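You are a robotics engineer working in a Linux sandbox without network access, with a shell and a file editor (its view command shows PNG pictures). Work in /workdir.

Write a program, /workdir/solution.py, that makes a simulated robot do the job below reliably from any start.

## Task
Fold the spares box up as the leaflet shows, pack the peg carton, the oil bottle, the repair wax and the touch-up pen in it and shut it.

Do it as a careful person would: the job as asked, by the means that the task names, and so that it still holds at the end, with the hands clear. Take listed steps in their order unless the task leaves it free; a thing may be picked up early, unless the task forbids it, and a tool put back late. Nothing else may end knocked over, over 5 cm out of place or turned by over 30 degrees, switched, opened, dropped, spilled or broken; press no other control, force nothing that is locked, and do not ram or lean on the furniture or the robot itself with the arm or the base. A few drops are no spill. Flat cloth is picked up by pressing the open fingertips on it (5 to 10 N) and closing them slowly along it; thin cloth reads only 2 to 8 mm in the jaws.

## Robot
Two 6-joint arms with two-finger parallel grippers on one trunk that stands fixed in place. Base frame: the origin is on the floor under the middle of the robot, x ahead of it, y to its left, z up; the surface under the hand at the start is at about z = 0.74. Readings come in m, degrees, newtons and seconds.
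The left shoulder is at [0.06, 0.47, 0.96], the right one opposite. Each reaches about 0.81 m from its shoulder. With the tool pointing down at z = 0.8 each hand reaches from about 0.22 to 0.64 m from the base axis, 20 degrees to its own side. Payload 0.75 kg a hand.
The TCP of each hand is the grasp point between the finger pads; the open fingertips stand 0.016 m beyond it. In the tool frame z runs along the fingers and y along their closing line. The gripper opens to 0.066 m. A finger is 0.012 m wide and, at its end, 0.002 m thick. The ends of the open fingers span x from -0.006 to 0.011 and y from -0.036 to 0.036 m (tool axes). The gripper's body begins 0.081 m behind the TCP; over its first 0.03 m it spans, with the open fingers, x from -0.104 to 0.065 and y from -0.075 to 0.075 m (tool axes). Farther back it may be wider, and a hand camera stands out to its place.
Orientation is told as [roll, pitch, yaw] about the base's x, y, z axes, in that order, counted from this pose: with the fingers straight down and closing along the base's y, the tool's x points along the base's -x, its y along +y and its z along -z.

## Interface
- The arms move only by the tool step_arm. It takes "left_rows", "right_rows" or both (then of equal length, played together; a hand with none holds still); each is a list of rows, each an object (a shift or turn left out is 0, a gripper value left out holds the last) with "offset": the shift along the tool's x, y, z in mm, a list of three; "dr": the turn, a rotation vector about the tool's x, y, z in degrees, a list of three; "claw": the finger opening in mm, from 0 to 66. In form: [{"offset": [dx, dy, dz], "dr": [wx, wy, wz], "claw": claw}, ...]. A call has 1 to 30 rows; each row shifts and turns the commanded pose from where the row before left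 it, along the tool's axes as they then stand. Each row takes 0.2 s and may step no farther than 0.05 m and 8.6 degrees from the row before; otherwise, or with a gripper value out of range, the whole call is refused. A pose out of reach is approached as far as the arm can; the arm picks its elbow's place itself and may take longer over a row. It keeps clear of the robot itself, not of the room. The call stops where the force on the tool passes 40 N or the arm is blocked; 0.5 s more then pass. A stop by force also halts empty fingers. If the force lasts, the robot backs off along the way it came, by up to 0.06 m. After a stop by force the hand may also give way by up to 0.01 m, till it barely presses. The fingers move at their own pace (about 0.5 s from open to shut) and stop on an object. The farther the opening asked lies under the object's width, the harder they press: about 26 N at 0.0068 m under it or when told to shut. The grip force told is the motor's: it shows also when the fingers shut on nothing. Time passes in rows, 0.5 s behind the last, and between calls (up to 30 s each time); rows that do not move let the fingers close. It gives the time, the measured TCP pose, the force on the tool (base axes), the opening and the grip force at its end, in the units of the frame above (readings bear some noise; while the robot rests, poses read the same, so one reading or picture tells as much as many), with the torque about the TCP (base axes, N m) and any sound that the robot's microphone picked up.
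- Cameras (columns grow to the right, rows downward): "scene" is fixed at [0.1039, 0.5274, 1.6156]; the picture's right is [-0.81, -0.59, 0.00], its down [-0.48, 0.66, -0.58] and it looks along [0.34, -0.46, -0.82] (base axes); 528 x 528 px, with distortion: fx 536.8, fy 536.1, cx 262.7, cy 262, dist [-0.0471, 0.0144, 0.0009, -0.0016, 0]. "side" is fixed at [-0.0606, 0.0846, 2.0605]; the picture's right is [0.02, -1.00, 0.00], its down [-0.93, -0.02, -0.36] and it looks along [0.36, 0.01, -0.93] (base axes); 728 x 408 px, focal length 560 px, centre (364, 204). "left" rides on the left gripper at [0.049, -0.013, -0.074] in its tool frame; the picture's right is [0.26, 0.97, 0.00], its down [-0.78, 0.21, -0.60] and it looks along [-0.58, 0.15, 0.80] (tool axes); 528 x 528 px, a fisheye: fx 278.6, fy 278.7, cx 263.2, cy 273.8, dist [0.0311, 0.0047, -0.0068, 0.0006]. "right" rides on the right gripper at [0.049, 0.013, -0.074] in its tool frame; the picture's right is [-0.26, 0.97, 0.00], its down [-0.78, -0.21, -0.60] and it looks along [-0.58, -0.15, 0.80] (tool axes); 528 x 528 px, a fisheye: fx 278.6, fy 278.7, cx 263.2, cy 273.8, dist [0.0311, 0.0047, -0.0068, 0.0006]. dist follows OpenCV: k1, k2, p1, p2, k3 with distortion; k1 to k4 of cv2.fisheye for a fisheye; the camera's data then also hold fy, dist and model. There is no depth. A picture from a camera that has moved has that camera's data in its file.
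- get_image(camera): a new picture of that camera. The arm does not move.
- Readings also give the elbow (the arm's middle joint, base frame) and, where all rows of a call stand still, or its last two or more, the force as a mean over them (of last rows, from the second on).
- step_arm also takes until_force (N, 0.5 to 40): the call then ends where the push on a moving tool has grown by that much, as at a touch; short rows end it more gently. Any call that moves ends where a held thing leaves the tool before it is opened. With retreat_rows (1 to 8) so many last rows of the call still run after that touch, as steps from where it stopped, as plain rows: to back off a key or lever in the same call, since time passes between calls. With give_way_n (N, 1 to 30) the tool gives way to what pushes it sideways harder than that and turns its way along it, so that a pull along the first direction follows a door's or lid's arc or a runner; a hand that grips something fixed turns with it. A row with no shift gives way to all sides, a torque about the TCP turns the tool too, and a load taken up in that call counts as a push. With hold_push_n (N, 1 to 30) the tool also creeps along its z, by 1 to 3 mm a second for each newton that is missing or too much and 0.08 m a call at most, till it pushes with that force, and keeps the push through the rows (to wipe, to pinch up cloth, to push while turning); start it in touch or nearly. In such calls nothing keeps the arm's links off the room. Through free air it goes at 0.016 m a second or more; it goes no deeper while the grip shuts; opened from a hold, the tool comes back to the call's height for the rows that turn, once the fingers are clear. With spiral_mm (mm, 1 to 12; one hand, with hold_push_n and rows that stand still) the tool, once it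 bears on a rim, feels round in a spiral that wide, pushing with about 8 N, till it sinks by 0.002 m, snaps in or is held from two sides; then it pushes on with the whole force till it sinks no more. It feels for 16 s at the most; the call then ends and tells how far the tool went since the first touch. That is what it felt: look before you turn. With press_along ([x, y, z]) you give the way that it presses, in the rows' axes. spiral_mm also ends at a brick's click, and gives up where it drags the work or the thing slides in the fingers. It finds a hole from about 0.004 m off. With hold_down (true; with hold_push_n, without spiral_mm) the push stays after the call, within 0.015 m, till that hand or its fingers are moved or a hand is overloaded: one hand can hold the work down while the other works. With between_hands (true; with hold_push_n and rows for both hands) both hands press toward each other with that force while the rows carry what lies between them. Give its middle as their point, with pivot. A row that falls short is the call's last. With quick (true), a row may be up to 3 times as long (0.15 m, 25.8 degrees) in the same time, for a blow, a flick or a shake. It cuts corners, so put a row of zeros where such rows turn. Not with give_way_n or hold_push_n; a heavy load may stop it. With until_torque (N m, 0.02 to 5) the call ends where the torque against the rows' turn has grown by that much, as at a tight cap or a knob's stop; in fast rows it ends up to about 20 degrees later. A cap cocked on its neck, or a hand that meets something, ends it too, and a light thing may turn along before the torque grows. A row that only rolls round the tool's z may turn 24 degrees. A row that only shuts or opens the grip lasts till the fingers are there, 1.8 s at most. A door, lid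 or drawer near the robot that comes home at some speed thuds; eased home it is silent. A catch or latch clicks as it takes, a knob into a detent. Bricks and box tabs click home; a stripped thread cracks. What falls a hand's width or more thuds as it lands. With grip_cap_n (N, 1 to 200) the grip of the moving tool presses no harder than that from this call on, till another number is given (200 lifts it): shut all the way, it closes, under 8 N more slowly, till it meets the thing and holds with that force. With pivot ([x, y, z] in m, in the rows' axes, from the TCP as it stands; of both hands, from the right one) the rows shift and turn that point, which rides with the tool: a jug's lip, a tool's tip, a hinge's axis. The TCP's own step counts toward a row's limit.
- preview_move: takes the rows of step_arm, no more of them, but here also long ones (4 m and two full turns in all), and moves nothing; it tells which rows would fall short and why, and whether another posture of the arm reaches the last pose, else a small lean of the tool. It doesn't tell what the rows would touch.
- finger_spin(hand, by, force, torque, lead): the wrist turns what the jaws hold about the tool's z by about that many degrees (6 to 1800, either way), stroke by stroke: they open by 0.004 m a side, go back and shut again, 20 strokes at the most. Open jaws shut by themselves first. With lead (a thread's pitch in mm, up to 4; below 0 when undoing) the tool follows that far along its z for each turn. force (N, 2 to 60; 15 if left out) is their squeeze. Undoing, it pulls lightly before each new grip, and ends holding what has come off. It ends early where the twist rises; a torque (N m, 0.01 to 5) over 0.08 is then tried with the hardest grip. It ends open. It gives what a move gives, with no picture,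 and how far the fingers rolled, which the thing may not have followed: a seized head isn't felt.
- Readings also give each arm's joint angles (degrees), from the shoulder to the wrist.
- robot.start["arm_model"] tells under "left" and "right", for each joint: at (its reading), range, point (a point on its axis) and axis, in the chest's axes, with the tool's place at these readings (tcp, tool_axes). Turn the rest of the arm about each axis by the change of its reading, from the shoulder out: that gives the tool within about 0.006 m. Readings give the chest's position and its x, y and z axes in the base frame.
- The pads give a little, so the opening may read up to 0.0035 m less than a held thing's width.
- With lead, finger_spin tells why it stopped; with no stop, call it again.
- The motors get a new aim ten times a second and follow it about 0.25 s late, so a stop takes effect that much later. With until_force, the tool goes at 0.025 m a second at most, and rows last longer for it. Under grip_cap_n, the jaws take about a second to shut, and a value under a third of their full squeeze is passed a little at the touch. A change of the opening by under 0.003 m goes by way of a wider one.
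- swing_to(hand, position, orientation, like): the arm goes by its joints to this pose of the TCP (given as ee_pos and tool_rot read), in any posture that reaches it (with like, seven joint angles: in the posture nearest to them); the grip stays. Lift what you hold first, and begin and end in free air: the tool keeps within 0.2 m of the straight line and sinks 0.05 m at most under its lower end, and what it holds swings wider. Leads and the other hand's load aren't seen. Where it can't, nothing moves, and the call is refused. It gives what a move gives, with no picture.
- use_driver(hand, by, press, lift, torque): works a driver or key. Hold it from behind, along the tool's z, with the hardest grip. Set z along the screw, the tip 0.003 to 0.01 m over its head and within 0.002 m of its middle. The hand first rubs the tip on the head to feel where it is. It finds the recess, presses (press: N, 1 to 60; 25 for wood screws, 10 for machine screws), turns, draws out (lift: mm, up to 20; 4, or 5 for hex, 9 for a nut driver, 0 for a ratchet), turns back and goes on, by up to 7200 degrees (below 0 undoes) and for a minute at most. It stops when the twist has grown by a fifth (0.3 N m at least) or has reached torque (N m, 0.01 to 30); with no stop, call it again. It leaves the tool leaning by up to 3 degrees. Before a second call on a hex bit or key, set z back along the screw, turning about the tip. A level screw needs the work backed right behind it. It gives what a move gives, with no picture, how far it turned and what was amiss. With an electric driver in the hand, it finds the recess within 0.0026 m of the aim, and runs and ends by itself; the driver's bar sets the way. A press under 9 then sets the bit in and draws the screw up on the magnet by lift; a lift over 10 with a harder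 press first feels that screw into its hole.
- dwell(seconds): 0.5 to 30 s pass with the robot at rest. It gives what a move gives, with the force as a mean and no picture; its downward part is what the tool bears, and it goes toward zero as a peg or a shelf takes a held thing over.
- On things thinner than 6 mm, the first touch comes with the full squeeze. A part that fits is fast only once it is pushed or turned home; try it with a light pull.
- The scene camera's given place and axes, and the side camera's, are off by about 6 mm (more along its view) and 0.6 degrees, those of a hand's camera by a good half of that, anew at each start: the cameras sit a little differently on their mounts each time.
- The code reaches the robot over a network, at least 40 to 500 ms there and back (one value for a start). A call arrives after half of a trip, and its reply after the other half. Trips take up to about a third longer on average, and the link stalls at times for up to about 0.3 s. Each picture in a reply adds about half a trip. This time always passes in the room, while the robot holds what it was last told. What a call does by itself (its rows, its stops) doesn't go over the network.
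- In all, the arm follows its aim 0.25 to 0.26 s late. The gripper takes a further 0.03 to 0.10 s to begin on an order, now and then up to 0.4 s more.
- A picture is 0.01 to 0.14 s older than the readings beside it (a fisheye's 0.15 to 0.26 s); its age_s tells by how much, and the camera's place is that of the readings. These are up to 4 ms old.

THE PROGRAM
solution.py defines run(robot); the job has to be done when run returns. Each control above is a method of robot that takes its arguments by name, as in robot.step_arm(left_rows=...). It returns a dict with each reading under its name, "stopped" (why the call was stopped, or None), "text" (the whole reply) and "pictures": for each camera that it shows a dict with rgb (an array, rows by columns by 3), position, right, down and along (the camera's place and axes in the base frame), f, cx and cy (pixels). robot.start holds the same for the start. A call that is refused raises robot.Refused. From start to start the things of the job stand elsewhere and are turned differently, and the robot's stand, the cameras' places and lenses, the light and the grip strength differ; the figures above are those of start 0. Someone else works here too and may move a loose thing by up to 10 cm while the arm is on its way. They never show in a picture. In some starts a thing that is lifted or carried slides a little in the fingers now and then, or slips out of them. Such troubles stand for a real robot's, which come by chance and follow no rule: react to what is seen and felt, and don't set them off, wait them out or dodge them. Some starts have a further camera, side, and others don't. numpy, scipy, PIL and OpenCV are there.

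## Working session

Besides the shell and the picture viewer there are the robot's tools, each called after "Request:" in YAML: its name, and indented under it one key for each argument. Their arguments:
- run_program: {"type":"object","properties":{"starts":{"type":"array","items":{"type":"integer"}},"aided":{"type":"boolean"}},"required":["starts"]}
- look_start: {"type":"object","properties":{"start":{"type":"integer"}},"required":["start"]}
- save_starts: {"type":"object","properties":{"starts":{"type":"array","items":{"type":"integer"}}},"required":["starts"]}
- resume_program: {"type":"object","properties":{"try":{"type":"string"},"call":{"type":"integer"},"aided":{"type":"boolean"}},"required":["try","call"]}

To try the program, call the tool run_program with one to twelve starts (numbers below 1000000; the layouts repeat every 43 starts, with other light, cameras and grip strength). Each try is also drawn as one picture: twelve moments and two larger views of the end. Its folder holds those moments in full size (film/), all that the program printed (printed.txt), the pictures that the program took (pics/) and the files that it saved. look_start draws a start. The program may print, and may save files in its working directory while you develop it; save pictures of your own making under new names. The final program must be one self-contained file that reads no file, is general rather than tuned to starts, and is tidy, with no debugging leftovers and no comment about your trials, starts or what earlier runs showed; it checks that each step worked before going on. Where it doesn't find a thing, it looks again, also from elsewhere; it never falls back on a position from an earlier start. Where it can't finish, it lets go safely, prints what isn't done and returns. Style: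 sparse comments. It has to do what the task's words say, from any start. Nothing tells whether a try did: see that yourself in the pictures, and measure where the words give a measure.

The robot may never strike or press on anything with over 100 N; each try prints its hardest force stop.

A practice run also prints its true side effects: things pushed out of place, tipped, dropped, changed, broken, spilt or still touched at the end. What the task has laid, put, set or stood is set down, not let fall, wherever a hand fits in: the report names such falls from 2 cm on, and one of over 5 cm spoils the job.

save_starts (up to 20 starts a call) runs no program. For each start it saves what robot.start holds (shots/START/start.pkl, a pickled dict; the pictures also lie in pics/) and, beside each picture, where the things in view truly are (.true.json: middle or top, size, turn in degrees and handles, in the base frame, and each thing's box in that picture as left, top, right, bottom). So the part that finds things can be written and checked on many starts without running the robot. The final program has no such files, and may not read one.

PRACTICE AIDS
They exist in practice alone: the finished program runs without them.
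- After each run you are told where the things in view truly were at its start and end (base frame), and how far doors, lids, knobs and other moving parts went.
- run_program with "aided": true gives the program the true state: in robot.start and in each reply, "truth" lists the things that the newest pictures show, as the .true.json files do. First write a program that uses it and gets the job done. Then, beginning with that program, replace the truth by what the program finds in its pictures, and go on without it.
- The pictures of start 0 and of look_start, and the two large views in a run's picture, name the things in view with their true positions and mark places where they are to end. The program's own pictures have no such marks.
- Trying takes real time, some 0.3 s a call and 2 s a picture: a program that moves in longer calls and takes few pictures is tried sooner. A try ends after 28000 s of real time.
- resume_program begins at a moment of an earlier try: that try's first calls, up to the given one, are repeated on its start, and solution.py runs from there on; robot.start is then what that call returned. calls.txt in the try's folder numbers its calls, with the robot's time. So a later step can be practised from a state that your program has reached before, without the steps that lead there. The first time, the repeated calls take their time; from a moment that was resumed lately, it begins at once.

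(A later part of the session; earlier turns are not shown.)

```bash
cd /workdir; cat src/d_rig.py src/e_picture.py
```

```text
PLATFORM_X, PLATFORM_Z = 0.18, 0.84
CRUISE = 0.88


def surface_points(vertices, spacing):
    points = []
    for triangle in vertices[ConvexHull(vertices).simplices]:
        n = int(norm(triangle - np.roll(triangle, 1, 0)).max() / spacing) + 1
        points.append(np.array([(i, j, n - i - j) for i in range(n + 1) for j in range(n + 1 - i)]) @ triangle / n)
    points = np.vstack(points)
    return np.vstack([points[np.unique(np.round(points / spacing), axis=0, return_index=True)[1]], vertices])


FINGERS = np.vstack([surface_points(part, 0.003) for part in hand_parts(1, 0)[:2]])


class Rig:
    """Plans and plays the moves of both arms."""

    def __init__(self, robot):
        self.robot = robot
        self.left, self.right = Arm('left', robot.start), Arm('right', robot.start)
        self.arms = (self.left, self.right)
        self.skins = {(arm, claw): np.vstack([surface_points(part, 0.012) for part in hand_parts(arm.side, claw)])
                      for arm in self.arms for claw in (0, 33, 66)}
        self.obstacles = []
        self.heard = ''

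    def other(self, arm):
        return self.right if arm is self.left else self.left

    def skin(self, arm, q, claw):
        tip, axes, _ = arm.forward(q)
        return self.skins[arm, 33 * round(claw / 33)] @ axes.T + tip

    def clearance(self, arm, steps, *others):
        """The least room that the hand has on its way, less what it should keep free."""
        room = 0.02
        for q, claw, push in steps[::-2]:
            points = self.skin(arm, q, claw)
            told = self.skin(arm, q - arm.error + arm.forward(q)[2] @ push / STIFFNESS, claw)
            body = points[self.skins[arm, 33 * round(claw / 33)][:, 2] < -0.06]
            room = min(room, np.maximum(told[:, 0] - PLATFORM_X, told[:, 2] - PLATFORM_Z).min() - 0.006,
                       body[:, 2].min() - TABLE - 0.006, norm(told - arm.shoulder).min() - 0.13,
                       *[tree.query(points, distance_upper_bound=0.04)[0].min() - margin
                         for tree, margin in (*self.obstacles, *others)])
        return room

    def swept(self, arm, steps=None):
        """What the other hand has to keep clear of."""
        steps = steps or [(arm.joints, arm.claw, arm.push)]
        return cKDTree(np.vstack([self.skin(arm, q, claw) for q, claw, _ in steps[::-2]])), 0.014

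    def options(self, arm, plans, *others):
        """For each plan and wrist posture that the arm can follow: its room, its index and its steps."""
        for index, ways in enumerate(plans):
            starts = [arm.inverse(ways[0].at, ways[0].axes, arm.joints * [1, 1, 1, 0, 0, 1] + [0, 0, 0, 0, pitch, 0])
                      for pitch in (9, -9)]
            for q in {q[4]: q for q in starts if q is not None}.values():
                steps = arm.path(ways, q)
                if steps is not None:
                    elbow, wrist = np.degrees(np.abs([step[0][[2, 4]] for step in steps]).min(0))
                    room = min(self.clearance(arm, steps, *others), (wrist - 12) * MM, (elbow - 22) / 3 * MM)
                    if room > -0.006:
                        yield room, index, steps

    def ranked(self, arm, plans, *others):
        """The plans with good room in their order, then the rest by their room."""
        tight = []
        for option in self.options(arm, plans, *others):
            if option[0] > 0.005:
                yield option
            else:
                tight.append(option)
        yield from sorted(tight, key=lambda option: -option[0])

    def reaches(self, arm, steps):
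        rows, last = [], arm.command
        for q, _, push in steps[::-(len(steps) // 30 + 1)][::-1]:
            row, last = arm.row(last, q, push)
            rows.append(row)
        return 'fall short' not in self.robot.preview_move(**{f'{arm.name}_rows': rows})['text']

    def route(self, arm, goal, claw, card):
        """Waypoints to the given joint angles, over the work and past the other hand."""
        tip, axes = arm.aim()
        end, end_axes, _ = arm.forward(goal)
        best, others = (-0.006, None), (self.swept(self.other(arm)), (card, 0.012))
        for height, back in itertools.product(CRUISE + np.array([-0.04, 0, 0.05, 0.1, 0.14]), (0, 0.04, 0.09)):
            over = [np.array([p[0], p[1] + back * arm.side, max(p[2], height)]) for p in (tip, end)]
            up, down = arm.path([Way(over[0])]), arm.path([Way(over[1])], goal)
            if up is None or down is None:
                continue
            first, last = up[-1][0], down[-1][0]
            # The wrist passes its stretched pose with the other joints at rest.
            flip = [np.r_[(first + last)[:4] / 2, np.sign(q[4]) * 0.35, (first + last)[5] / 2] for q in (first, last)]
            across = [Way(by_joints=q, claw=claw, pace=40) for q in flip * int(first[4] * last[4] < 0) + [last]]
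            ways = [Way(over[0]), *across, Way(end, end_axes)]
            steps = arm.path(ways)
            if steps is None:
                continue
            low = min(self.skin(arm, q, opening)[:, 2].min() for q, opening, _ in arm.path(across, first))
            room = min(self.clearance(arm, steps[1:-1], *others), low - CRUISE + 0.055)
            if room > 0:
                return ways
            best = max(best, (room, ways), key=lambda option: option[0])
        return best[1]

    def begin(self, arm, plans, card, *others, tries=3):
        """Bring the hand to the start of the best plan, and return the rest of that plan."""
        arm.trim = np.zeros(6)
        for _, index, steps in itertools.islice(self.ranked(arm, plans, self.swept(self.other(arm)), *others), 8):
            ways = self.route(arm, *steps[0][:2], card)
            if ways and self.reaches(arm, arm.path(ways) + steps):
                try:
                    self.move({arm: ways})
                    return plans[index][1:]
                except FellShort:
                    if not tries:
                        raise
                return self.begin(arm, plans, card, *others, tries=tries - 1)
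        raise NoRoom(f'the {arm.name} hand has no free way')

    def move(self, plan, **options):
        paths = {arm: arm.path(ways) for arm, ways in plan.items()}
        if any(steps is None for steps in paths.values()):
            raise Failed('a pose is out of reach')
        count = max(map(len, paths.values())) + 2
        for first in range(0, count, 30):
            rows = {f'{arm.name}_rows': arm.rows((steps + steps[-1:] * count)[first:min(first + 30, count)])
                    for arm, steps in paths.items()}
            self.take(self.robot.step_arm(**rows, **options))

    def dwell(self, seconds):
        self.take(self.robot.dwell(seconds=seconds))

    def take(self, reading):
        self.last = reading
        for arm in self.arms:
            arm.read(reading)
        self.heard += ' '.join(str(value) for key, value in reading.items() if 'sound' in key or 'heard' in key)
        short = [f'{key}: {value}' for key, value in reading.items() if 'out of reach' in key]
        if reading['stopped'] or short:
            for arm in self.arms:
                arm.take_over()
            raise FellShort(short[0]) if short else Failed(reading['stopped'])

    def correct(self, arm, along=np.eye(3), most=6.0):
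        """Take up what the fingertips lag behind their aim, as far as so many newtons explain."""
        levers = arm.forward(arm.joints)[2]
        lag = along.T @ along @ (arm.aim()[0] - arm.pose()[0])
        force = along.T @ along @ np.linalg.solve(levers.T / STIFFNESS @ levers + 1e-4 * np.eye(3), lag)
        arm.trim = arm.trim + levers @ force / max(1, norm(force) / most) / STIFFNESS




class Picture:
    def __init__(self, name, data, arm, tones):
        self.name, self.arm, self.angles = name, arm, arm and arm.angles
        self.told = np.array(data['position']), np.column_stack([data[key] for key in ('right', 'down', 'along')])
        self.position, self.axes = self.told
        self.focal, self.centre = np.array([data['f'], data.get('fy', data['f'])]), np.array([data['cx'], data['cy']])
        self.dist, self.fisheye = np.array(data.get('dist', np.zeros(5))), data.get('model') == 'fisheye'
        self.slip = np.zeros(6)

        # The table serves as the reference for colour cast and brightness.
        rgb = cv2.GaussianBlur(np.asarray(data['rgb'], np.float32), (0, 0), 0.7) + 4
        warm, yellow = self.hues(rgb)
        table = (yellow - warm > 0.28) & (warm < 0.05) & (np.abs(yellow - 0.3) < 0.16) & (rgb[..., 1] > 45)
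        if table.sum() > 2000:
            tones.append(rgb[table].mean(0))
        if tones:
            rgb *= (np.array([89.6, 100, 75.6]) / np.median(tones[:10], 0)).astype(np.float32)
        warm, yellow = self.hues(rgb)
        self.rgb, self.light = rgb, rgb[..., 1].copy()
        self.green = (np.abs(warm + 0.1) < 0.13) & (np.abs(yellow - 0.32) < 0.18) & (yellow - warm > 0.23) & (self.light > 22)
        self.card = (np.abs(warm - 0.32) < 0.22) & (np.abs(yellow - 0.39) < 0.23) & (self.light > 18)
        self.white = (np.abs(warm - 0.02) < 0.1) & (np.abs(yellow) < 0.15) & (self.light > 95)
        paper = (np.abs(warm - 0.02) < 0.13) & (np.abs(yellow - 0.02) < 0.17) & (self.light > 110)
        self.colours = {'paper': cv2.morphologyEx(np.uint8(paper), cv2.MORPH_CLOSE, np.ones((7, 7))) > 0,
                        'black': (self.light < 75) & (yellow < 0.3) & (warm < 0.28) & ~self.green,
                        'brown': warm > 0.2,
                        'blue': (warm < -0.15) & (yellow < -0.05) & (self.light > 15),
                        'amber': (warm > 0.38) & (yellow < 1.4 * warm) & (rgb[..., 0] < 150),
                        'gold': (yellow > 0.45 + warm) & (warm > 0.03),
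                        'orange': (warm > 0.5) & (rgb[..., 0] > np.interp(warm, (0.55, 0.7), (140, 70)))}
        self.layers = np.dstack([rgb[..., 0] - rgb[..., 1], self.light, self.card, self.green | self.white])

    @staticmethod
    def hues(rgb):
        return np.log(rgb[..., 0] / rgb[..., 1]), np.log(rgb[..., 1] / rgb[..., 2])

    def pose(self, errors):
        """The camera's true place and axes, given the errors of its mount and of its arm's joints."""
        position, axes = self.told
        position, axes = position + axes @ errors[:3], axes @ turn(errors[3:6])
        if not self.arm:
            return position, axes
        (told, told_axes, _), (tip, tip_axes, _) = (self.arm.forward(self.angles + e) for e in (0, errors[6:]))
        return tip + tip_axes @ told_axes.T @ (position - told), tip_axes @ told_axes.T @ axes

    def project(self, points):
        x, y, z = np.moveaxis((points - self.position) @ self.axes, -1, 0)
        k = self.dist
        if self.fisheye:
            off = np.hypot(x, y) + 1e-9
            angle = np.minimum(np.arctan2(off, z), 1.6)
            scale = angle * np.polyval([*k[::-1], 1], angle ** 2) / off
            u, v = x * scale, y * scale
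        else:
            x, y = x / np.maximum(z, 0.01), y / np.maximum(z, 0.01)
            r2 = np.minimum(x * x + y * y, 1)
            scale = 1 + r2 * (k[0] + r2 * (k[1] + r2 * k[4])) + 2 * (k[2] * y + k[3] * x)
            u, v = x * scale + k[3] * r2, y * scale + k[2] * r2
        return np.stack([u, v], -1) * self.focal + self.centre

    @staticmethod
    def sample(layer, pixels):
        flat = np.zeros((-(-(pixels.size + 1) // 2000) * 1000, 2), np.float32)
        flat[:pixels.size // 2] = pixels.reshape(-1, 2)
        values = cv2.remap(np.asarray(layer, np.float32), flat.reshape(-1, 1000, 2), None, cv2.INTER_LINEAR)
        return values.reshape(-1, *layer.shape[2:])[:pixels.size // 2].reshape(pixels.shape[:-1] + layer.shape[2:])

    def shows(self, layer, points):
        return self.sample(layer, self.project(points))


def edge_samples():
    """Points along the panels' edges: panel index, place in the flat blank, and the way out."""
    rows = []
    for index, (_, _, _, outline) in enumerate(PANELS.values()):
        outline = np.c_[outline, np.zeros(len(outline))]
        for a, b in zip(outline, np.roll(outline, -1, 0)):
            out, count = np.cross(unit(b - a), UP), int(norm(b - a) / 6)
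            out *= np.sign(out @ (a - outline.mean(0)))
            rows += [(index, (a + (b - a) * (i + 0.5) / count) * MM, out) for i in range(count)]
    return map(np.array, zip(*rows))


def slab(outline):
    sides = np.insert(ConvexHull(np.array(outline) * MM).equations, 2, 0, 1)
    return np.vstack([sides, [[0, 0, s, -CARD / 2 * MM] for s in (1, -1) * 3]])[:9]


NAMES = list(PANELS)
EDGE_PANEL, EDGE_POINT, EDGE_OUT = edge_samples()
SLABS = np.array([slab(panel[3]) for panel in PANELS.values()])


def family(name):
    return [name] + [kin for child in NAMES if PANELS[child][0] == name for kin in family(child)]


class Card:
    """The box's panels in space."""

    def __init__(self, box):
        frames = box.frames()
        self.rots, self.shifts = (np.array([frames[name][k] for name in NAMES]) for k in (0, 1))

    def place(self, panel, points):
        return np.einsum('nij,nj->ni', self.rots[panel], points) + self.shifts[panel]

    def behind(self, eye, points):
        """How far beyond each point the line of sight first meets the card."""
        normals = (SLABS[..., :3] @ self.rots.transpose(0, 2, 1))
        start = (np.einsum('pki,pi->pk', normals, eye - self.shifts) + SLABS[..., 3]).astype(np.float32)
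        rates = normals.astype(np.float32) @ unit(points - eye).T.astype(np.float32) + np.float32(1e-9)
        depth = -start[..., None] / rates
        enter, leave = np.where(rates < 0, depth, 0).max(1), np.where(rates > 0, depth, 9).min(1)
        return np.where(enter < leave, enter, 9).min(0) - norm(points - eye)


class Outline:
    """The edges of the card that a picture should show, and how well it shows them at each offset."""

    def __init__(self, picture, card, reach, panels=NAMES):
        chosen = np.isin(EDGE_PANEL, [NAMES.index(name) for name in panels])
        panel, local, eye = EDGE_PANEL[chosen], EDGE_POINT[chosen].copy(), picture.position
        out, face = np.einsum('nij,nj->ni', card.rots[panel], EDGE_OUT[chosen]), card.rots[panel, :, 2]
        sight = eye - card.place(panel, local)
        local[:, 2] = -np.sign((sight * out).sum(1) * (sight * face).sum(1)) * CARD / 2 * MM
        points, along = card.place(panel, local), np.cross(face, out)
        away = unit(np.cross(along, sight))
        away *= np.sign((away * out).sum(1))[:, None]
        pixels, beyond = picture.project(points), card.behind(eye, points + 0.0025 * away)
        seen = ((card.behind(eye, points + 0.0002 * away) > 0) & (beyond > 0.006)
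                & np.all((pixels > 3) & (pixels < np.array(picture.light.shape[::-1]) - 4), 1))
        self.panel, self.local, self.pixels, self.outer = panel[seen], local[seen], pixels[seen], beyond[seen] > 1
        across = unit(picture.project((points + along * MM)[seen]) - self.pixels)[:, ::-1] * [1, -1]
        step = ((picture.project((points + away * MM)[seen]) - self.pixels) * across).sum(1)
        self.across, self.scale = across * np.sign(step)[:, None], np.abs(step)

        self.reach = 1.5 + reach * self.scale
        width = int(2 * min(self.reach.max(initial=2), 45)) + 2
        self.offsets = np.arange(-width, width + 1) / 2
        line = self.pixels[:, None] + self.across[:, None] * (np.arange(-width - 4, width + 5) / 2)[:, None]
        red, light, brown, ground = np.moveaxis(picture.sample(picture.layers, line), -1, 0)
        level = (light[:, :-8] + light[:, 8:]) / 2 + 8
        against_ground = np.maximum(red[:, 2:-6] - red[:, 6:-2], 0) / level / 0.12 * ground[:, 8:]
        against_card = np.abs(light[:, 2:-6] - light[:, 6:-2]) / level / 0.14 * brown[:, 8:]
        self.strength = np.where(self.outer[:, None], against_ground, against_card) * brown[:, :-8]
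        self.covered = (brown + ground)[:, width - 2:width + 11].mean(1) < 0.6
        onward = (-sight * (points[:, 2:] - TABLE) / sight[:, 2:])[seen]
        self.steep, self.y = norm(onward[:, :2]) < 0.12, points[seen, 1] + onward[:, 1]

    def best(self):
        """For each sample, the offset and the strength of the likeliest edge."""
        worth = np.tanh(self.strength) * np.maximum(1 - (self.offsets / self.reach[:, None]) ** 2 / 2, 0)
        worth[:, 1:-1] *= self.strength[:, 1:-1] >= np.maximum(self.strength[:, :-2], self.strength[:, 2:])
        around = worth[:, 2:-2].argmax(1)[:, None] + np.arange(5)
        peak = np.take_along_axis(self.strength, around, 1) ** 4 + 1e-9
        return (self.offsets[around] * peak).sum(1) / peak.sum(1), worth[:, 2:-2].max(1, initial=0)
```

```bash
cd /workdir; cat src/f_eyes.py src/g_hands.py
```

```text
MOUNT_SPREAD = np.array([0.003] * 3 + [0.007] * 3)
JOINT_SPREAD = np.radians([2, 1, 1, 4, 2, 3])
SLIP_SPREAD = np.array([0.0007] * 3 + [0.002] * 3)
PLACE = {'x': 30, 'y': 30, 'yaw': 10}


def nudged(box, changes):
    """The box with its place (mm, degrees) and folds changed by so much."""
    folds = {name: box.folds[name] + changes.get(name, 0) for name in NAMES}
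    return box.moved(*(changes.get(key, 0) for key in PLACE)).folded(folds)


def locate(pictures, layers, thing, shift, twist):
    """The place within so many mm and degrees where each part of the thing covers the best pixels of its layer."""
    points, parts = thing.marks()
    while shift > 2:
        moves = corners(*(np.linspace(-span, span, 9) for span in (shift, shift, twist)))
        options = [thing.moved(*move) for move in moves]
        places = np.array([points @ option.axes.T + option.at(0, 0, 0) for option in options], np.float32)
        scores = -1e-4 * norm(moves / [shift, shift, twist])
        for picture, own in zip(pictures, layers):
            blur = max(shift / 8 * MM * picture.focal[0] / norm(picture.position - thing.at(0, 0, 0)), 0.5)
            scores += cover(picture, [cv2.GaussianBlur(np.float32(layer), (0, 0), blur) for layer in own], places, parts)
        thing, shift, twist = options[scores.argmax()], shift / 2, twist / 2.2
    return thing


def cover(picture, layers, points, parts):
    shares = [picture.shows(layer, points[..., parts == part, :]).mean(-1) for part, layer in enumerate(layers)]
    return np.average(shares, 0, np.sqrt(np.bincount(parts)))


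def card_layers(pictures):
    return [[0.3 * picture.card - picture.green - 0.3 * picture.white] for picture in pictures]


def likeliest_fold(pictures, box, name, doubt):
    def score(angle):
        option, kin = box.folded({name: angle}), family(name)
        card, points = Card(option), option.points(*set(NAMES) - set(kin))[::3]
        total = -((angle - box.folds[name]) / doubt) ** 2
        for picture in pictures:
            edges = Outline(picture, card, 1.5, kin)
            total += np.sum((edges.best()[1] - 0.4) * ~edges.covered) - 0.3 * picture.shows(picture.green, points).sum()
        return total
    step = 1 if name in ('back', 'lid', 'front') else 2.5
    angles = np.arange(max(box.folds[name] - 3.5 * doubt, -15 if 'ear' in name else 0), box.folds[name] + 2 * doubt, step)
    return box.folded({name: max(angles, key=score)})


CELL = 0.004
CELLS = np.stack(np.meshgrid(np.arange(0.12, 0.8, CELL), np.arange(-0.68, 0.58, CELL), TABLE, indexing='ij'), -1)[:, :, 0]


def key_colour(picture, name):
    return picture.colours[next(iter(LOOKS[name]))[0]]


def match_spare(pictures, guess, shift=16, twist=25):
    """How well the pictures show the spare near the guess (above 0 if they do), and where."""
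    keys = [key_colour(picture, guess.name) for picture in pictures]
    layers = [[np.where(np.any([p.colours[colour] for colour in colours], 0), 0.7 + 0.3 * key, -1.0 * p.green)
               for colours in LOOKS[guess.name]] for p, key in zip(pictures, keys)]
    spare = locate(pictures, layers, guess, shift, twist)
    points, parts = spare.points(), spare.marks()[1]
    return sum(max(cover(p, own, points, parts) - 0.45 + 8 * min(p.shows(key, points).mean() - 0.06, 0), 0)
               for p, own, key in zip(pictures, layers, keys)), spare


def find_spare(pictures, name, allowed, *guesses):
    """The spare at its likeliest place among the allowed cells, or None."""
    votes = sum(picture.shows(key_colour(picture, name), CELLS + 0.014 * UP) for picture in pictures)
    votes, found = ndimage.gaussian_filter(votes, 3.5) * allowed, [(0, None)]
    while len(found) < 7 and votes.max() > 0.08:
        spot = CELLS[np.unravel_index(votes.argmax(), votes.shape)]
        votes *= (norm(CELLS - spot) > 0.06) & (votes > votes.max() / 3)
        found += [match_spare(pictures, Spare(*spot[:2], yaw, name), 30, 80) for yaw in (0, 180)]
    return max(found + [match_spare(pictures, guess) for guess in guesses], key=lambda option: option[0])[1]


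class Table:
    """The table's edges and what else stands on it."""

    def __init__(self, pictures, things):
        votes = sum(p.shows(p.green, CELLS) * (1 if p.arm else 0.5) for p in pictures)
        self.near = np.percentile([CELLS[column.argmax(), 0, 0] for column in (votes > 2.5).T if column.any()], 20)
        self.right = np.percentile([CELLS[0, row.argmax(), 1] for row in votes > 2.5 if row.any()], 20)
        on_top = (CELLS[..., 0] > self.near + 0.015) & (CELLS[..., 1] > self.right + 0.015)
        loose = cKDTree(np.vstack([thing.points()[:, :2] for thing in things])).query(CELLS[..., :2])[0] < 0.005
        taken = ndimage.binary_opening(on_top & (votes < 0.9) & ~loose, np.ones((5, 5)))
        white = sum(p.shows(p.white, CELLS) for p in pictures) > 2
        labels, count = ndimage.label(taken)
        depth, heights = ndimage.distance_transform_edt(taken) * CELL, np.zeros(taken.shape)
        for part in (labels == label for label in range(1, count + 1)):
            if white[part].mean() > 0.5 and CELLS[part][:, 0].mean() > self.near + 0.35:
                heights[part] = np.minimum(2 * depth[part], 0.27)  # a leaflet, leaning back
            else:
                heights[part] = 0.09 if part.sum() * CELL ** 2 > 0.016 else 0.04
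        inner = ndimage.minimum_filter(heights, 3)
        shell = [CELLS[(heights > z) & (inner < z + 0.006)] + z * UP for z in np.arange(0, 0.27, 0.005)]
        self.clutter = cKDTree(np.vstack(shell))
        self.free = ~taken & (CELLS[..., 0] > self.near) & (CELLS[..., 1] > self.right)


class Eyes:
    """Keeps track of the box, and of the errors in what the cameras and the joints tell."""

    def __init__(self, rig):
        self.rig = rig
        self.arms = {arm.name: arm for arm in rig.arms}
        self.fixed = [name for name in rig.robot.start['pictures'] if name not in self.arms]
        self.errors = {name: np.zeros(12) for name in [*self.arms, *self.fixed]}
        self.tones = {name: [] for name in self.errors}
        self.box = self.before = Box(0.4, -0.05, 0, dict.fromkeys(NAMES, 0.0))
        self.doubts = {}
        self.pictures = []
        self.brink = -np.inf

    def picture(self, name):
        reading = self.rig.robot.get_image(camera=name)
        picture = Picture(name, reading['pictures'][name], self.arms.get(name), self.tones[name])
        self.settle(picture)
        return picture

    def settle(self, picture):
        picture.position, picture.axes = picture.pose(self.errors[picture.name] + np.r_[picture.slip, np.zeros(6)])

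    def fit(self, pictures, box, spreads, reaches, calibrate=False, panels=NAMES):
        """Bring the card's edges onto those in the pictures. Spreads tell what may change, and how readily."""
        keys, cameras = list(spreads), sorted({picture.name for picture in pictures}) * calibrate
        spread = np.concatenate([list(spreads.values()), *[SLIP_SPREAD] * len(pictures),
                                 *[np.r_[MOUNT_SPREAD * (1 if name in self.arms else 2.5), JOINT_SPREAD] for name in cameras]])
        state = np.concatenate([np.zeros(len(keys)), *[picture.slip for picture in pictures],
                                *[self.errors[name] for name in cameras]])
        slips = len(keys) + np.arange(6 * len(pictures)).reshape(-1, 6)
        errors = dict(zip(cameras, len(keys) + slips.size + np.arange(12 * len(cameras)).reshape(-1, 12)))
        fitted = box
        for reach in reaches:
            card, varied = Card(fitted), [Card(nudged(fitted, {key: 0.01})) for key in keys]
            information, pull = np.diag(spread ** -2.0), -state / spread ** 2
            for picture, own in zip(pictures, slips):
                edges = Outline(picture, card, reach, panels)
                miss, worth = edges.best()
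                points = card.place(edges.panel, edges.local)
                slope = np.stack([((picture.project(points + 1e-5 * axis) - edges.pixels) * edges.across).sum(1) / 1e-5
                                  for axis in np.eye(3)], 1)
                poses = [picture.pose(self.errors[picture.name] + step) for step in 1e-4 * np.eye(13, 12, -1)]
                motions = np.array([np.r_[position - poses[0][0], axes @ turn_between(poses[0][1], axes)]
                                    for position, axes in poses[1:]]) / 1e-4
                by_camera = -np.c_[slope, np.cross(points - picture.position, slope)] @ motions.T
                by_box = [((other.place(edges.panel, edges.local) - points) * slope).sum(1) / 0.01 for other in varied]
                columns = np.r_[:len(keys), own, errors.get(picture.name, own[:0])]
                jacobian = np.column_stack([*by_box, by_camera[:, :6], by_camera])[:, :len(columns)]
                noise = (0.5 + (0.3 + reach / 5) * edges.scale) * np.where(edges.outer, 1, 2.5)
                weight = (worth > 0.3) * worth / (1 + (miss / (edges.reach / 2.5)) ** 2) / (2 * noise) ** 2
                information[np.ix_(columns, columns)] += jacobian.T * weight @ jacobian
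                pull[columns] += jacobian.T * weight @ miss
            state = state + np.linalg.solve(information, pull)
            fitted = nudged(box, dict(zip(keys, state)))
            self.errors.update({name: state[columns] for name, columns in errors.items()})
            for picture, own in zip(pictures, slips):
                picture.slip = state[own]
                self.settle(picture)
        return fitted

    def agreement(self, pictures, box, reach):
        """The share of the box's outline against the table that the pictures bear out."""
        outlines = [Outline(picture, Card(box), reach) for picture in pictures]
        worth = np.concatenate([edges.best()[1][edges.outer & edges.steep & ~edges.covered & (edges.y > self.brink)]
                                for edges in outlines])
        return worth.sum() / (len(worth) + 10)

    def find_blank(self, pictures):
        layers = card_layers(pictures)
        boxes = [self.fit(pictures, locate(pictures, layers, self.box.moved(*move), 110, 25), PLACE, (15, 8, 4))
                 for move in corners((-40, 40), (-90, 90), (-25, 25))]
        box = max(boxes, key=lambda box: self.agreement(pictures, box, 5))
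        if self.agreement(pictures, box, 5) < 0.35:
            return False
        self.box, self.pictures = box, pictures
        return True

    def calibrate(self, picture):
        """Learn the errors of the cameras and joints from one more picture of the flat blank."""
        box = self.box
        self.settle(picture)
        if picture.arm and sum(other.arm is picture.arm for other in self.pictures) < 2:
            self.fit([picture], box, {}, (30, 25, 20, 14, 9, 6, 4), True)
        self.pictures.append(picture)
        self.box = self.fit(self.pictures, box, PLACE, (10, 6, 3, 2), True)

    def expect(self, folds, place=None):
        """Note what the hands are about to change."""
        self.before = self.box
        self.box = (Box(*place, self.box.folds) if place else self.box).folded(folds)
        self.doubts.update(dict.fromkeys(folds, 30))

    def fix(self, folds):
        self.box = self.before = self.box.folded(folds)
        self.doubts = {name: doubt for name, doubt in self.doubts.items() if name not in folds}

    def look(self):
        self.pictures = [self.picture(name) for name in (*self.arms, 'scene')]
        self.box = self.before = self.track(self.pictures)
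        self.doubts = dict.fromkeys(self.doubts, 7)

    def glance(self, arm):
        """Take up a small shift of the box, as the hand that is to work on it sees it."""
        self.box = self.fit([self.picture(arm.name)], self.box, {'x': 4, 'y': 4, 'yaw': 1.5}, (8, 4, 2))

    def track(self, pictures):
        changed = [name for name, doubt in self.doubts.items() if doubt > 10]
        steady = [name for name in NAMES if not any(name in family(other) for other in changed)]
        half_done = self.box.folded({name: (self.box.folds[name] + self.before.folds[name]) / 2 for name in changed})
        best = (0.4, None)
        for shift, guess in itertools.product((0, 40, 130), (self.box, half_done, self.before)):
            box = locate(pictures, card_layers(pictures), guess, shift, shift / 3)
            box = self.fit(pictures, box, PLACE, (14, 10, 6, 3), panels=steady)
            for name in sorted(self.doubts, key=NAMES.index):
                box = likeliest_fold(pictures, box, name, self.doubts[name])
            box = self.fit(pictures, box, {**PLACE, **dict.fromkeys(self.doubts, 4)}, (3, 2, 1))
            best = max(best, (self.agreement(pictures, box, 2) - 0.03 * bool(best[1]), box), key=lambda found: found[0])
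            if best[0] > (0.58 if guess is self.before else 1 if 'lid' in changed else 0.68):
                break
        if best[1] is None:
            raise Failed('the box is not to be seen')
        return best[1]


FRONT = ('front', 'rim', 'inner', 'near tab', 'far tab')


class Hands:
    """What the steps have in common: how the hands hold, touch, leave and look at the box."""

    def __init__(self, robot):
        self.rig = Rig(robot)
        self.left, self.right = self.rig.arms
        self.eyes = Eyes(self.rig)
        self.move = self.rig.move
        self.table = None
        self.spares = {}

    @property
    def box(self):
        return self.eyes.box

    def begin(self, arm, plans, *others):
        return self.rig.begin(arm, list(plans), self.box.raised()[0], *others)

    def hand(self, arm, lean, tilt=0, spin=0):
        """Axes of a hand that leans to its own side, tilts to the far side and closes along the box's x."""
        return self.box.axes @ ry(tilt) @ rx(-arm.side * lean) @ rz(spin - arm.side * 90) @ DOWN

    def corner(self, axes, claw=0, toward=(0, 0, 0)):
        """From the lowest corner of the fingertip that lies that way to the middle between the tips."""
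        return (axes[:, 0] * np.clip(axes[2, 0] * 20, -1, 1) * 5.5
                - axes[:, 1] * np.sign(axes[:, 1] @ self.box.axes @ toward) * claw / 2) * MM

    def touch(self, axes, box, panel, x, y, force=0.0, claw=0, finger=0):
        """A finger (or both, shut) at the outside of a panel, its tip over the given point of it."""
        rot = box.frames()[panel][0]
        points = FINGERS[FINGERS[:, 1] * finger >= 0] @ axes.T @ rot / MM + [x, y, 0]
        tip = box.on(panel, x, y, -CARD / 2 - points[inside(PANELS[panel][3], points, 1), 2].max())
        return Way(tip - axes[:, 1] * finger * claw / 2 * MM, axes, claw, rot[:, 2] * force)

    def swing(self, axes, claw, pivot, out, radius, angle, inward=0.0, onward=0.0):
        """A fingertip at a panel that stands at that angle about a crease, pushing toward and round it."""
        radial, tangent = np.array(out) * cos(angle) + UP * sin(angle), UP * cos(angle) - np.array(out) * sin(angle)
        return Way(self.box.at(*(pivot + radial * radius)) + self.corner(axes, claw, out), axes, claw,
                   self.box.axes @ (onward * tangent - inward * radial), pace=10)

    def holds(self, arm, spots, force=15, leans=(36, 43, 28, 50), spins=(0,), height=CARD):
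        plans = []
        for (x, y), spin, lean, tilt in itertools.product(spots, spins, leans, (0, -10, -20, 10, -30)):
            axes = self.hand(arm, lean, tilt, spin)
            spot = self.box.at(x, y, height) + self.corner(axes)
            plans.append([Way(spot + 0.03 * UP, axes, 0), Way(spot, pace=8), Way(push=-force * UP, rows=2)])
        return plans

    def clear_of(self, holds):
        """The raised card, but for the front wall where that is what the hand is to hold."""
        at_front = abs(self.box.local(holds[0][1].at)[1] - HALF_Y) < 15
        return self.box.raised(*FRONT * int(at_front))

    def press(self, arm, holds, *others):
        self.move({arm: self.begin(arm, holds, self.clear_of(holds), *others)})

    def work(self, arm, plans, holds):
        """Hold the card down with the other hand, where it leaves room, and bring this one to its work."""
        rig, holder, best = self.rig, self.rig.other(arm), (-1, None)
        for own, _, steps in itertools.islice(rig.ranked(arm, plans()), 6):
            swept = rig.swept(arm, steps)
            for room, _, _ in rig.options(holder, holds, swept, self.clear_of(holds)):
                best = max(best, (min(own, room), swept), key=lambda option: option[0])
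                if room > min(own, 0.005):
                    break
            if best[0] >= min(own, 0.005):
                break
        if best[1] is None:
            raise NoRoom('the hands have no room side by side')
        self.make_way(arm)
        self.press(holder, holds, best[1])
        self.eyes.glance(arm)
        return self.begin(arm, plans())

    def leave(self, arm):
        """Ease off, let go and draw the hand up."""
        tip, axes = arm.pose()
        let_go = [Way(claw=min(arm.width + 24, OPEN), rows=3)] if arm.width > arm.claw + 1.2 else []
        if not let_go and tip[2] > TABLE + 0.065:
            return
        arm.trim = np.zeros(6)
        home = unit(arm.shoulder - tip)
        for start, way in itertools.product((tip, tip + 0.004 * home, arm.aim()[0]), (UP, UP - axes[:, 2], UP + home)):
            ways = [Way(start, rows=2), *let_go, Way(start + way / way[2] * 0.02, pace=10),
                    Way(start + way / way[2] * max(0.02, TABLE + 0.075 - start[2]))]
            if arm.path(ways):
                return self.move({arm: ways})

    def views(self, arm, distances):
        return [[Way(self.box.at(x, y * arm.side, z), self.hand(arm, lean, tilt), OPEN)]
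                for z, y, x, tilt, lean in itertools.product((125, 170, 215), distances, (-10, -50), (0, -15), (20, 32))]

    def make_way(self, arm):
        self.begin(arm, self.views(arm, (150, 180)), (self.box.raised()[0], 0.03))

    def inspect(self):
        """Take the hands off the box and see where it is and how its panels stand."""
        for tries in (2, 1, 0):
            try:
                for arm in sorted(self.rig.arms, key=lambda arm: -arm.tcp[2]):
                    self.leave(arm)
                for arm in sorted(self.rig.arms, key=lambda arm: -arm.tcp[2], reverse=tries == 1):
                    self.make_way(arm)
                return self.eyes.look()
            except Failed:
                if not tries:
                    raise
```

```bash
cd /workdir; cat src/h_steps.py
```

```text
class Folder(Hands):
    """The single moves of the folding."""

    def drag(self, spots, goal):
        """Press on the flat card and slide it to the goal; it takes two hands to turn it."""
        start, plan = self.box, {}
        line = [Place(*place) for place in np.linspace((start.x, start.y, start.yaw), goal, 13)]
        for arm, options in spots.items():
            on_table = [spot for spot in options if start.at(*spot, 0)[0] > self.table.near + 0.03
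                        and min(place.at(*spot, 0)[1] for place in line) > self.table.right + 0.02]
            plans = self.holds(arm, on_table, 7, (30, 40, 20) if arm is self.left else (0, 10, 20, 30))
            for ways in plans:
                path = [place.at(*start.local(ways[1].at)) for place in line]
                ways += [Way(b, push=4 * unit(b - a) - 7 * UP) for a, b in zip(path, path[1:])]
            ways = self.begin(arm, plans)
            self.move({arm: ways[:2]})
            plan[arm] = ways[2:]
        self.eyes.expect({}, goal)
        self.move(plan)
        self.catch_up(*spots)

    def catch_up(self, *arms):
        for _ in range(3):
            if max(norm((arm.aim()[0] - arm.pose()[0])[:2]) for arm in arms) < 0.004:
                break
            for arm in arms:
                self.rig.correct(arm, np.eye(3)[:2], 2)
            self.move({arm: [Way(push=arm.push)] for arm in arms})

    def square_up(self, goal):
        if abs(self.box.yaw - goal[2]) < 4 or self.box.y > goal[1] + 0.05:
            self.drag({self.right: [(0, -55)]}, (*goal[:2], self.box.yaw))
        else:
            self.drag({self.left: [(0, 145), (0, 110)], self.right: [(0, -215), (60, -200), (60, -160)]}, goal)

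    def shift(self, s, place):
        """Take the tray by a side wall, which also sets that wall upright, and slide it to the given place."""
        R, name, plans = self.right, f'{SIDE[s]} side', []
        spot, end = self.box.on(name, s * 116, -10), Place(*place).at(s * HALF_X, -10, 26)
        for lean in (15, 25, 5, 35):
            axes = self.hand(R, lean, -4 * s)
            plans.append([Way(spot + 0.045 * UP, axes, 40), Way(spot, pace=12), Way(claw=0, rows=5),
                          Way(end, rz(place[2] - self.box.yaw) @ axes, rows=3, pace=12), Way(rows=2),
                          Way(claw=40, rows=3), Way(end + 0.06 * UP)])
        ways = self.begin(R, plans, self.box.raised(*set(NAMES) - set(family('lid'))))
        self.eyes.expect({name: 86} if name in self.eyes.doubts else {}, place)
        self.move({R: ways[:-2]})
        self.catch_up(R)
        self.move({R: ways[-2:]})

    def ease_side(self, s):
        """Hold a side wall flat and raise the blank's other edge, so that the crease between takes a set."""
        arm = self.right if s < 0 else self.left
        holder, out, reach = self.rig.other(arm), (-s, 0, 0), 2 * HALF_X + WALL
        flat = self.box.folds[f'{SIDE[-s]} side'] < 6
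        force = 7 if flat else 4

        def plans():
            for scoop, lean in itertools.product((8, 5), (28, 20, 36, 12, 44)):
                def at(*stage):
                    return self.swing(self.hand(arm, lean, -s * scoop), OPEN, np.array([s * HALF_X, 0, -1]), out, *stage)
                outside = at(reach + 7, 0)
                ways = [replace(outside, at=outside.at + 0.03 * UP)]
                for top in (24, 45)[not flat:]:
                    ways += [replace(outside, pace=6), replace(at(reach, 0, force), rows=5),
                             replace(at(reach, 0, force), rows=2),
                             *[at(reach, angle, force, 1.2) for angle in (1, 2, *np.linspace(4, top, top // 4))],
                             *[replace(at(reach, angle, force * 0.6), pace=20) for angle in range(top - 8, 7, -8)],
                             replace(at(reach + 8, 6), rows=3)]
                yield ways
        ways = self.work(arm, plans, self.holds(holder, [(s * 112, 0), (s * 112, 25 * holder.side)]))
        self.eyes.expect({'near side': 15, 'far side': 15 * (s > 0)})
        self.move({arm: ways, holder: [Way(push=holder.push, rows=5),
                                       Way(push=holder.push + self.box.axes @ out * force / 2, rows=5)]})

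    def crease(self, arm, ways, seconds, folds):
        """Hold the fold at its deepest for a while: the last four waypoints let it spring back."""
        self.eyes.expect(folds)
        self.move({arm: ways[:-4]})
        self.rig.dwell(seconds)
        self.move({arm: ways[-4:]})

    def fold_side(self, s):
        R, name = self.right, f'{SIDE[s]} side'

        def plans():
            rest = self.box.folds[name]
            first = max(rest - 18, 0)
            for scoop, lean in itertools.product((14, 8, 4, 0, -5) if rest > 18 else (14, 8, 4), (28, 20, 36, 12, 44)):
                def at(*stage):
                    return self.swing(self.hand(R, lean, s * scoop), OPEN, np.array([s * HALF_X, -8, 0]), (s, 0, 0), *stage)
                outside = at(WALL * cos(rest - first) + 9, first)
                yield [replace(outside, at=outside.at + 0.035 * UP), replace(outside, pace=6),
                       replace(at(44, first, 3), rows=3),
                       *[at(np.interp(angle, (0, 45), (43, 35)), angle, np.interp(angle, (20, 60), (3, 0)),
                            np.interp(angle, (0, 30, 120, 140), (2, 5, 7, 9)))
                         for angle in np.linspace(first + 7, 141, 19)],
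                       replace(at(38, 100), rows=3), at(40, 70), at(45, 50), Way(at(45, 50).at + 0.05 * UP)]
        self.crease(R, self.work(R, plans, self.holds(self.left, [(0, 30), (-20, 45)])), 15,
                    {name: 82, ear(s, 1): -6, ear(s, -1): -6})

    def ear_holds(self, arm, end):
        return self.holds(self.rig.other(arm), [(0, -30 * end), (-20, -45 * end), (0, 0)], 18, spins=(0, 90, -90))

    def fold_ear(self, s, end):
        """Start low and far out on the ear, so that it gives way before its side wall does."""
        arm = self.left if end > 0 else self.right
        side, name = f'{SIDE[s]} side', ear(s, end)

        def plans():
            first = self.box.folds[name] - 16
            for (scoop, late), lean in itertools.product(((8, 8), (3, 3), (2, -8)), (25, 18, 32, 10, 40, 47)):
                def at(angle, force=0.0):
                    box = self.box.folded({name: angle, side: np.interp(angle, (0, 30), (self.box.folds[side], 90))})
                    return self.touch(self.hand(arm, lean, s * np.interp(angle, (30, 110), (scoop, late))), box, name,
                                      s * np.interp(angle, (40, 100), (106, 114)),
                                      end * np.interp(angle, (30, 110), (117, 111)), force, 30, s * arm.side)
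                outside = at(first)
                yield [replace(outside, at=outside.at + 0.05 * UP), replace(outside, pace=12),
                       *[at(angle, np.interp(angle, (-20, 10, 130), (0, 2, 4)))
                         for angle in np.linspace(first + 8, 143 + 5 * s, 17)],
                       replace(at(100), rows=2), at(75), at(58), Way(at(58).at + 0.06 * UP)]
        self.crease(arm, self.work(arm, plans, self.ear_holds(arm, end)), 4, {side: 75, name: 80})

    def pinch_ear(self, s, end):
        """Push an ear on over with one finger and pinch it toward its side wall, which the other finger backs."""
        arm = self.left if end > 0 else self.right
        side, name = f'{SIDE[s]} side', ear(s, end)

        def plans():
            box, inward, first = self.box.folded({side: 90}), -s * self.box.axes[:, 0], self.box.folds[name] - 18
            for lean, tilt in itertools.product((25, 18, 32, 10, 40, 47), (0, -5)):
                def at(angle, pushing=False):
                    force = pushing * np.interp(angle, (first + 8, 120, 150), (0, 4, 7))
                    way = self.touch(axes, box.folded({name: angle}), name, s * 110, end * 114, force, 0,
                                     np.sign(axes[:, 1] @ inward))
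                    claw = HALF_X + CARD / 2 - s * box.local(way.at)[0] + np.interp(angle, (80, 120, 140), (32, 18, 0))
                    return replace(way, at=way.at - inward * claw / 2 * MM, claw=min(claw, OPEN),
                                   push=way.push - inward * (way.push @ inward) * (90 < angle < 135))
                axes = self.hand(arm, lean, tilt)
                yield [replace(at(first), at=at(first).at - 0.045 * axes[:, 2]), replace(at(first), pace=12),
                       *[at(angle, True) for angle in np.linspace(first + 8, 156, 14)],
                       replace(at(125), rows=3), replace(at(100), rows=2), at(70), Way(at(70).at - 0.05 * axes[:, 2])]
        holds = self.wall_holds() if self.box.folds['inner'] > 70 else self.ear_holds(arm, end)
        self.crease(arm, self.work(arm, plans, holds), 4, {name: 92})

    def ease_front(self):
        """Hold the front wall flat and tip the tray up by a side wall, so that the front crease takes a set."""
        R, pivot = self.right, np.array([0, HALF_Y, 0])

        def plans():
            grip, loose = np.array([HALF_X + 1, -12, 29]), self.box.on('far side', 119, -12)
            for lean, tilt in itertools.product((38, 30, 22, 46), (-4, -8)):
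                def at(angle, force):
                    return Way(self.box.at(*(pivot + rx(-angle) @ (grip - pivot))), self.hand(R, lean - angle, tilt), 0,
                               self.box.axes @ rx(-angle) @ UP * force, pace=10)
                yield [Way(loose + 0.04 * UP, self.hand(R, lean, tilt), 44), Way(loose, pace=12), replace(at(0, 0), rows=5),
                       *[at(angle, min(angle / 4, 3.5)) for angle in range(3, 40, 6)], replace(at(42, 3.5), rows=10),
                       *[at(angle, 0) for angle in (30, 20, 10, 2)], Way(claw=44, rows=3)]
        ways = self.work(R, plans, self.holds(self.left, [(0, 108)]))
        self.eyes.expect({'front': 20, 'far side': 85})
        self.move({R: ways})

    def at_front(self, plan):
        """Hold the tray's floor and bring the left hand to the front wall, in any posture that serves."""
        def plans():
            return itertools.starmap(plan, itertools.product((-20, -28, -12, -34), (-90, 90)))
        return self.work(self.left, plans, self.holds(self.right, [(0, -25), (15, -30)], spins=(-90, 90, 0)))

    def stroke(self, posture, y, z, claw, lean, *push):
        """The left hand with its inner fingertip at that y and z of the box, pushing along these two."""
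        axes = self.hand(self.left, lean, *posture)
        return Way(self.box.at(-8, y, z) + self.corner(axes, claw, (0, -1, 0)), axes, claw,
                   self.box.axes @ [0, *push], rows=3, pace=10)

    def raise_front(self):
        def plan(*posture):
            _, y, z = self.box.local(self.box.on('inner', 0, 176, -1.5))
            return [self.stroke(posture, *stage) for stage in (
                (y + 14, z + 25, 0, 30, 0, 0), (y + 12, max(z - 16, 4), 0, 30, 0, 0), (y - 6, max(z - 12, 6), 0, 30, -2, 0),
                (158, 32, 0, 30, -2, 1), (135, 60, 0, 28, -3, 1.5), (96, 80, 0, 24, -3, 1), (94, 80, 0, 24, -3, 1),
                (145, 60, 0, 28, 0, 0), (180, 55, 0, 30, 0, 0), (185, 85, 0, 30, 0, 0))]
        ways = self.at_front(plan)
        self.eyes.expect({'front': 40})
        self.move({self.left: ways})

    def crease_rim(self):
        """Take the inner wall and the rim loosely between the fingers, so that the lower of their creases gives."""
        def plan(*posture):
            def at(front, rim=0, claw=2, back=0.0):
                slope = self.box.axes @ rx(front + rim - 90) @ self.box.axes.T
                return Way(self.box.folded({'front': front}).on('front', -8, 124) + slope @ UP * back,
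                           slope @ self.hand(self.left, 0, *posture), claw, pace=15)
            rest = self.box.folds['front']
            bent = max(self.box.folds['rim'] + self.box.folds['inner'], 42 - rest)
            return [at(rest, bent, 44, 0.07), at(rest, bent, 44), replace(at(rest, bent), rows=5),
                    *[at(*stage) for stage in np.linspace((rest, bent), (10, 94), 14)],
                    at(25, 50), replace(at(25, 50, 30), rows=3), at(25, 50, 30, 0.03), at(25, 50, 30, 0.07)]
        self.crease(self.left, self.at_front(plan), 3, {'front': 25, 'rim': 48, 'inner': 5})

    def roll_front(self):
        """Stand the front wall up, roll its top over the ears and squeeze its two layers together."""
        L = self.left
        stages = [(165, 75, 0, 30, 0, 0), (160, 42, 0, 30, 0, 0), (135, 43, 0, 30, -2, 1), (106, 59, 0, 28, -3, 0),
                  (77, 65, 20, 22, -4, -2), (54, 59, 46, 12, -3, -5), (43, 49, 46, 6, -2, -9), (45, 38, 44, 3, 0, -11),
                  (50, 27, 30, 2, 0, -11), (54, 18, 25, 1, 0, -10), (56, 10, 23, 0, 0, -7), (73.5, 11, 0, 0, 0, 0)]
        *ways, squeeze = self.at_front(lambda *posture: [self.stroke(posture, *stage) for stage in stages])
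        self.eyes.expect(dict.fromkeys(FRONT[:3], 85))
        self.move({L: ways})
        for rise, rock in ((6, 3), (9, -4), (5, 6), (12, -6)):
            spot = np.r_[squeeze.at[:2], L.pose()[0][2] + rise * MM]
            # Under a lighter squeeze the fingers stroke the tabs down into their slots.
            self.move({L: [Way(spot, claw=0, rows=5),
                           *[Way(claw=6, push=self.box.axes @ [0, y, z], rows=3) for y, z in ((0, -11), (rock, -15), (0, -15))]]})
            if self.locked():
                self.eyes.fix(dict.fromkeys([*FRONT[:3], 'near side', 'far side', ear(1, 1), ear(-1, 1)], 90))
                break
            self.move({L: [replace(ways[-1], at=None, push=(0, 0, 0)), ways[-1]]})
        self.move({L: [Way(claw=OPEN, rows=3), Way(spot + 0.01 * self.box.axes[:, 1])]})

    def locked(self):
        return 'click' in self.rig.heard

    def press_front(self):
        """Press on the wall's top, which sets the tabs all the way down in their slots."""
        self.press(self.left, self.holds(self.left, [(0, HALF_Y - 5)], 22, (20, 12, 28, 36), height=WALL + 3))
        self.rig.dwell(0.5)

    def raise_back(self):
        """Tip the tray up by its front wall while the table keeps the back wall flat."""
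        R, plans = self.right, []
        pivot, grip = np.array([0, -HALF_Y, 2]), np.array([0, HALF_Y - 3.3, 16])
        for tilt, spin in itertools.product((0, -10, -20), (-90, 90)):
            def at(angle, force=0.0):
                axes = self.box.axes @ rx(angle) @ self.box.axes.T @ self.hand(R, 0, tilt, spin)
                return Way(self.box.at(*(pivot + rx(angle) @ (grip - pivot))), axes, 0, -force * UP, pace=15)
            down = replace(at(0), claw=40, pace=12)
            above = replace(down, at=down.at + 0.055 * UP)
            plans.append([above, down, replace(at(0), rows=5), *[at(angle, 3 + angle / 25) for angle in range(6, 97, 6)],
                          replace(at(96, 7), rows=40), *[at(angle) for angle in range(90, -1, -6)],
                          replace(down, rows=3), above])
        self.begin(self.left, self.views(self.left, (240, 270)))
        ways = self.begin(R, plans)
        self.eyes.expect({'back': 38})
        self.move({R: ways})

    def wall_holds(self):
        """Stand astride the front wall, press on the box's floor and grip the wall."""
        plans = []
        for tilt, spin in itertools.product((-20, -28, -10, -34), (90, -90)):
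            axes = self.hand(self.left, 0, tilt, spin)
            spot = self.box.at(0, HALF_Y - 3.3, CARD) + self.corner(axes)
            plans.append([Way(spot + 0.06 * UP, axes, 36), Way(spot + 0.004 * UP, pace=12), Way(claw=16, rows=2),
                          Way(spot, push=-15 * UP, rows=2), Way(claw=0, push=-15 * UP, rows=3)])
        return plans

    @staticmethod
    def gripping(box, name, beyond, along, slant, flip, claw=0, back=0.0):
        """Fingertips on both faces of a wing or the flap, coming from the lid's free end at a slant."""
        _, crease, out, _ = PANELS[name]
        rot = box.frames()[name][0]
        toward, across = rot @ [-sin(slant) * (out[0] or 1), cos(slant), 0], rot[:, 2] * flip
        spot = box.on(name, crease[0] + out[0] * beyond, along if out[0] else crease[1] - beyond)
        return Way(spot - back * toward, np.stack([np.cross(across, toward), across, toward], 1), claw, pace=15)

    def bend(self, name):
        """Grip a wing or the flap and turn it about its crease."""
        s = PANELS[name][2][0]
        approaches = list(itertools.product((24, 17, 11), (s,)) if s else itertools.product((0, -15, 15), (1, -1)))

        def plans():
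            rest, back = self.box.folds[name], self.box.folds['back']
            for top, approach in itertools.product((140, 128, 116), approaches):
                def at(angle, *more):
                    dip = 0 if s else np.interp(angle, (55, top), (0, back - 17))
                    box = self.box.folded({name: angle, 'back': back - dip})
                    return self.gripping(box, name, 22 if s else 11, -235, *approach, *more)
                yield [at(rest, 44, 0.04), at(rest, 44), replace(at(rest), rows=5),
                       *[at(angle) for angle in np.linspace(rest, top, 16)],
                       at(100), at(75), replace(at(75, 24), rows=3), at(75, 24, 0.04)]
        self.crease(self.right, self.work(self.right, plans, self.wall_holds()), 4, {name: 78})

    def wring(self, name):
        """Take a standing wing between its edge and its crease, and turn it on over."""
        s = PANELS[name][2][0]

        def plans():
            first = self.box.folds[name] - 10
            for slant in (24, 17, 11):
                def at(angle, *more):
                    way = self.gripping(self.box.folded({name: angle - 90}), name, -12, -215, slant, s, *more)
                    return replace(way, at=way.at + way.axes[:, 1] * s * np.interp(angle, (60, 90), (0.012, 0.019)))
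                yield [at(first, OPEN, 0.05), at(first, OPEN), replace(at(first, 28), rows=4),
                       *[at(angle, 28) for angle in np.linspace(first, 155, 15)],
                       at(130, 28), replace(at(130, OPEN), rows=3), at(110, OPEN), at(110, OPEN, 0.065)]
        self.crease(self.right, self.work(self.right, plans, self.wall_holds()), 2, {name: 95})

    def shut(self):
        """Push the lid over with one hand while the other leads the flap in behind the front wall."""
        L, R = self.left, self.right

        def plans():
            rest = self.box.folds['back'], self.box.folds['lid']
            for lean, tilt in itertools.product((55, 45), (0, -12)):
                def at(back, lid, force):
                    axes = self.hand(R, np.interp(back + lid, (70, 160), (lean + 10, lean - 20)), tilt)
                    return self.touch(axes, self.box.folded({'back': back, 'lid': lid}), 'lid', 0, -235, force)
                stages = [*np.linspace(rest, (90, max(rest[1], 36)), 7)[1:], *np.linspace((90, max(rest[1], 42)), (90, 60), 4)]
                first = at(*rest, 0.5)
                yield [Way(first.at - 0.035 * self.box.axes[:, 1], first.axes, 0), first, *[at(*stage, 2.5) for stage in stages],
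                       *[replace(at(90, lid, 3), rows=2) for lid in range(66, 91, 6)], replace(at(90, 90, 12), rows=4)]

        def finger(y, z, push=0):
            return Way(self.box.at(0, y, z), push=self.box.axes @ [0, -push, 0], rows=2, pace=10)
        ways = self.work(R, plans, self.holds(L, [(0, HALF_Y - 4)], 10, (48, 40), height=WALL + 3))
        self.eyes.expect({'back': 89, 'lid': 92, 'flap': 87})
        self.move({R: ways[:-6]})
        self.move({L: [finger(80, 60), finger(90, 90)]})
        self.move({R: ways[-6:-5]})
        self.move({L: [finger(70, 82, 2), finger(56, 82, 4)]})
        for way, y, z in zip(ways[-5:-2], (58, 62, 68), (66, 58, 58)):
            self.move({R: [way], L: [finger(y, z, 3)]})
        self.move({L: [finger(90, 66), finger(125, 90)]})
        if R.pose()[0][2] < R.aim()[0][2] + 0.012:
            self.move({R: ways[-2:]})
```

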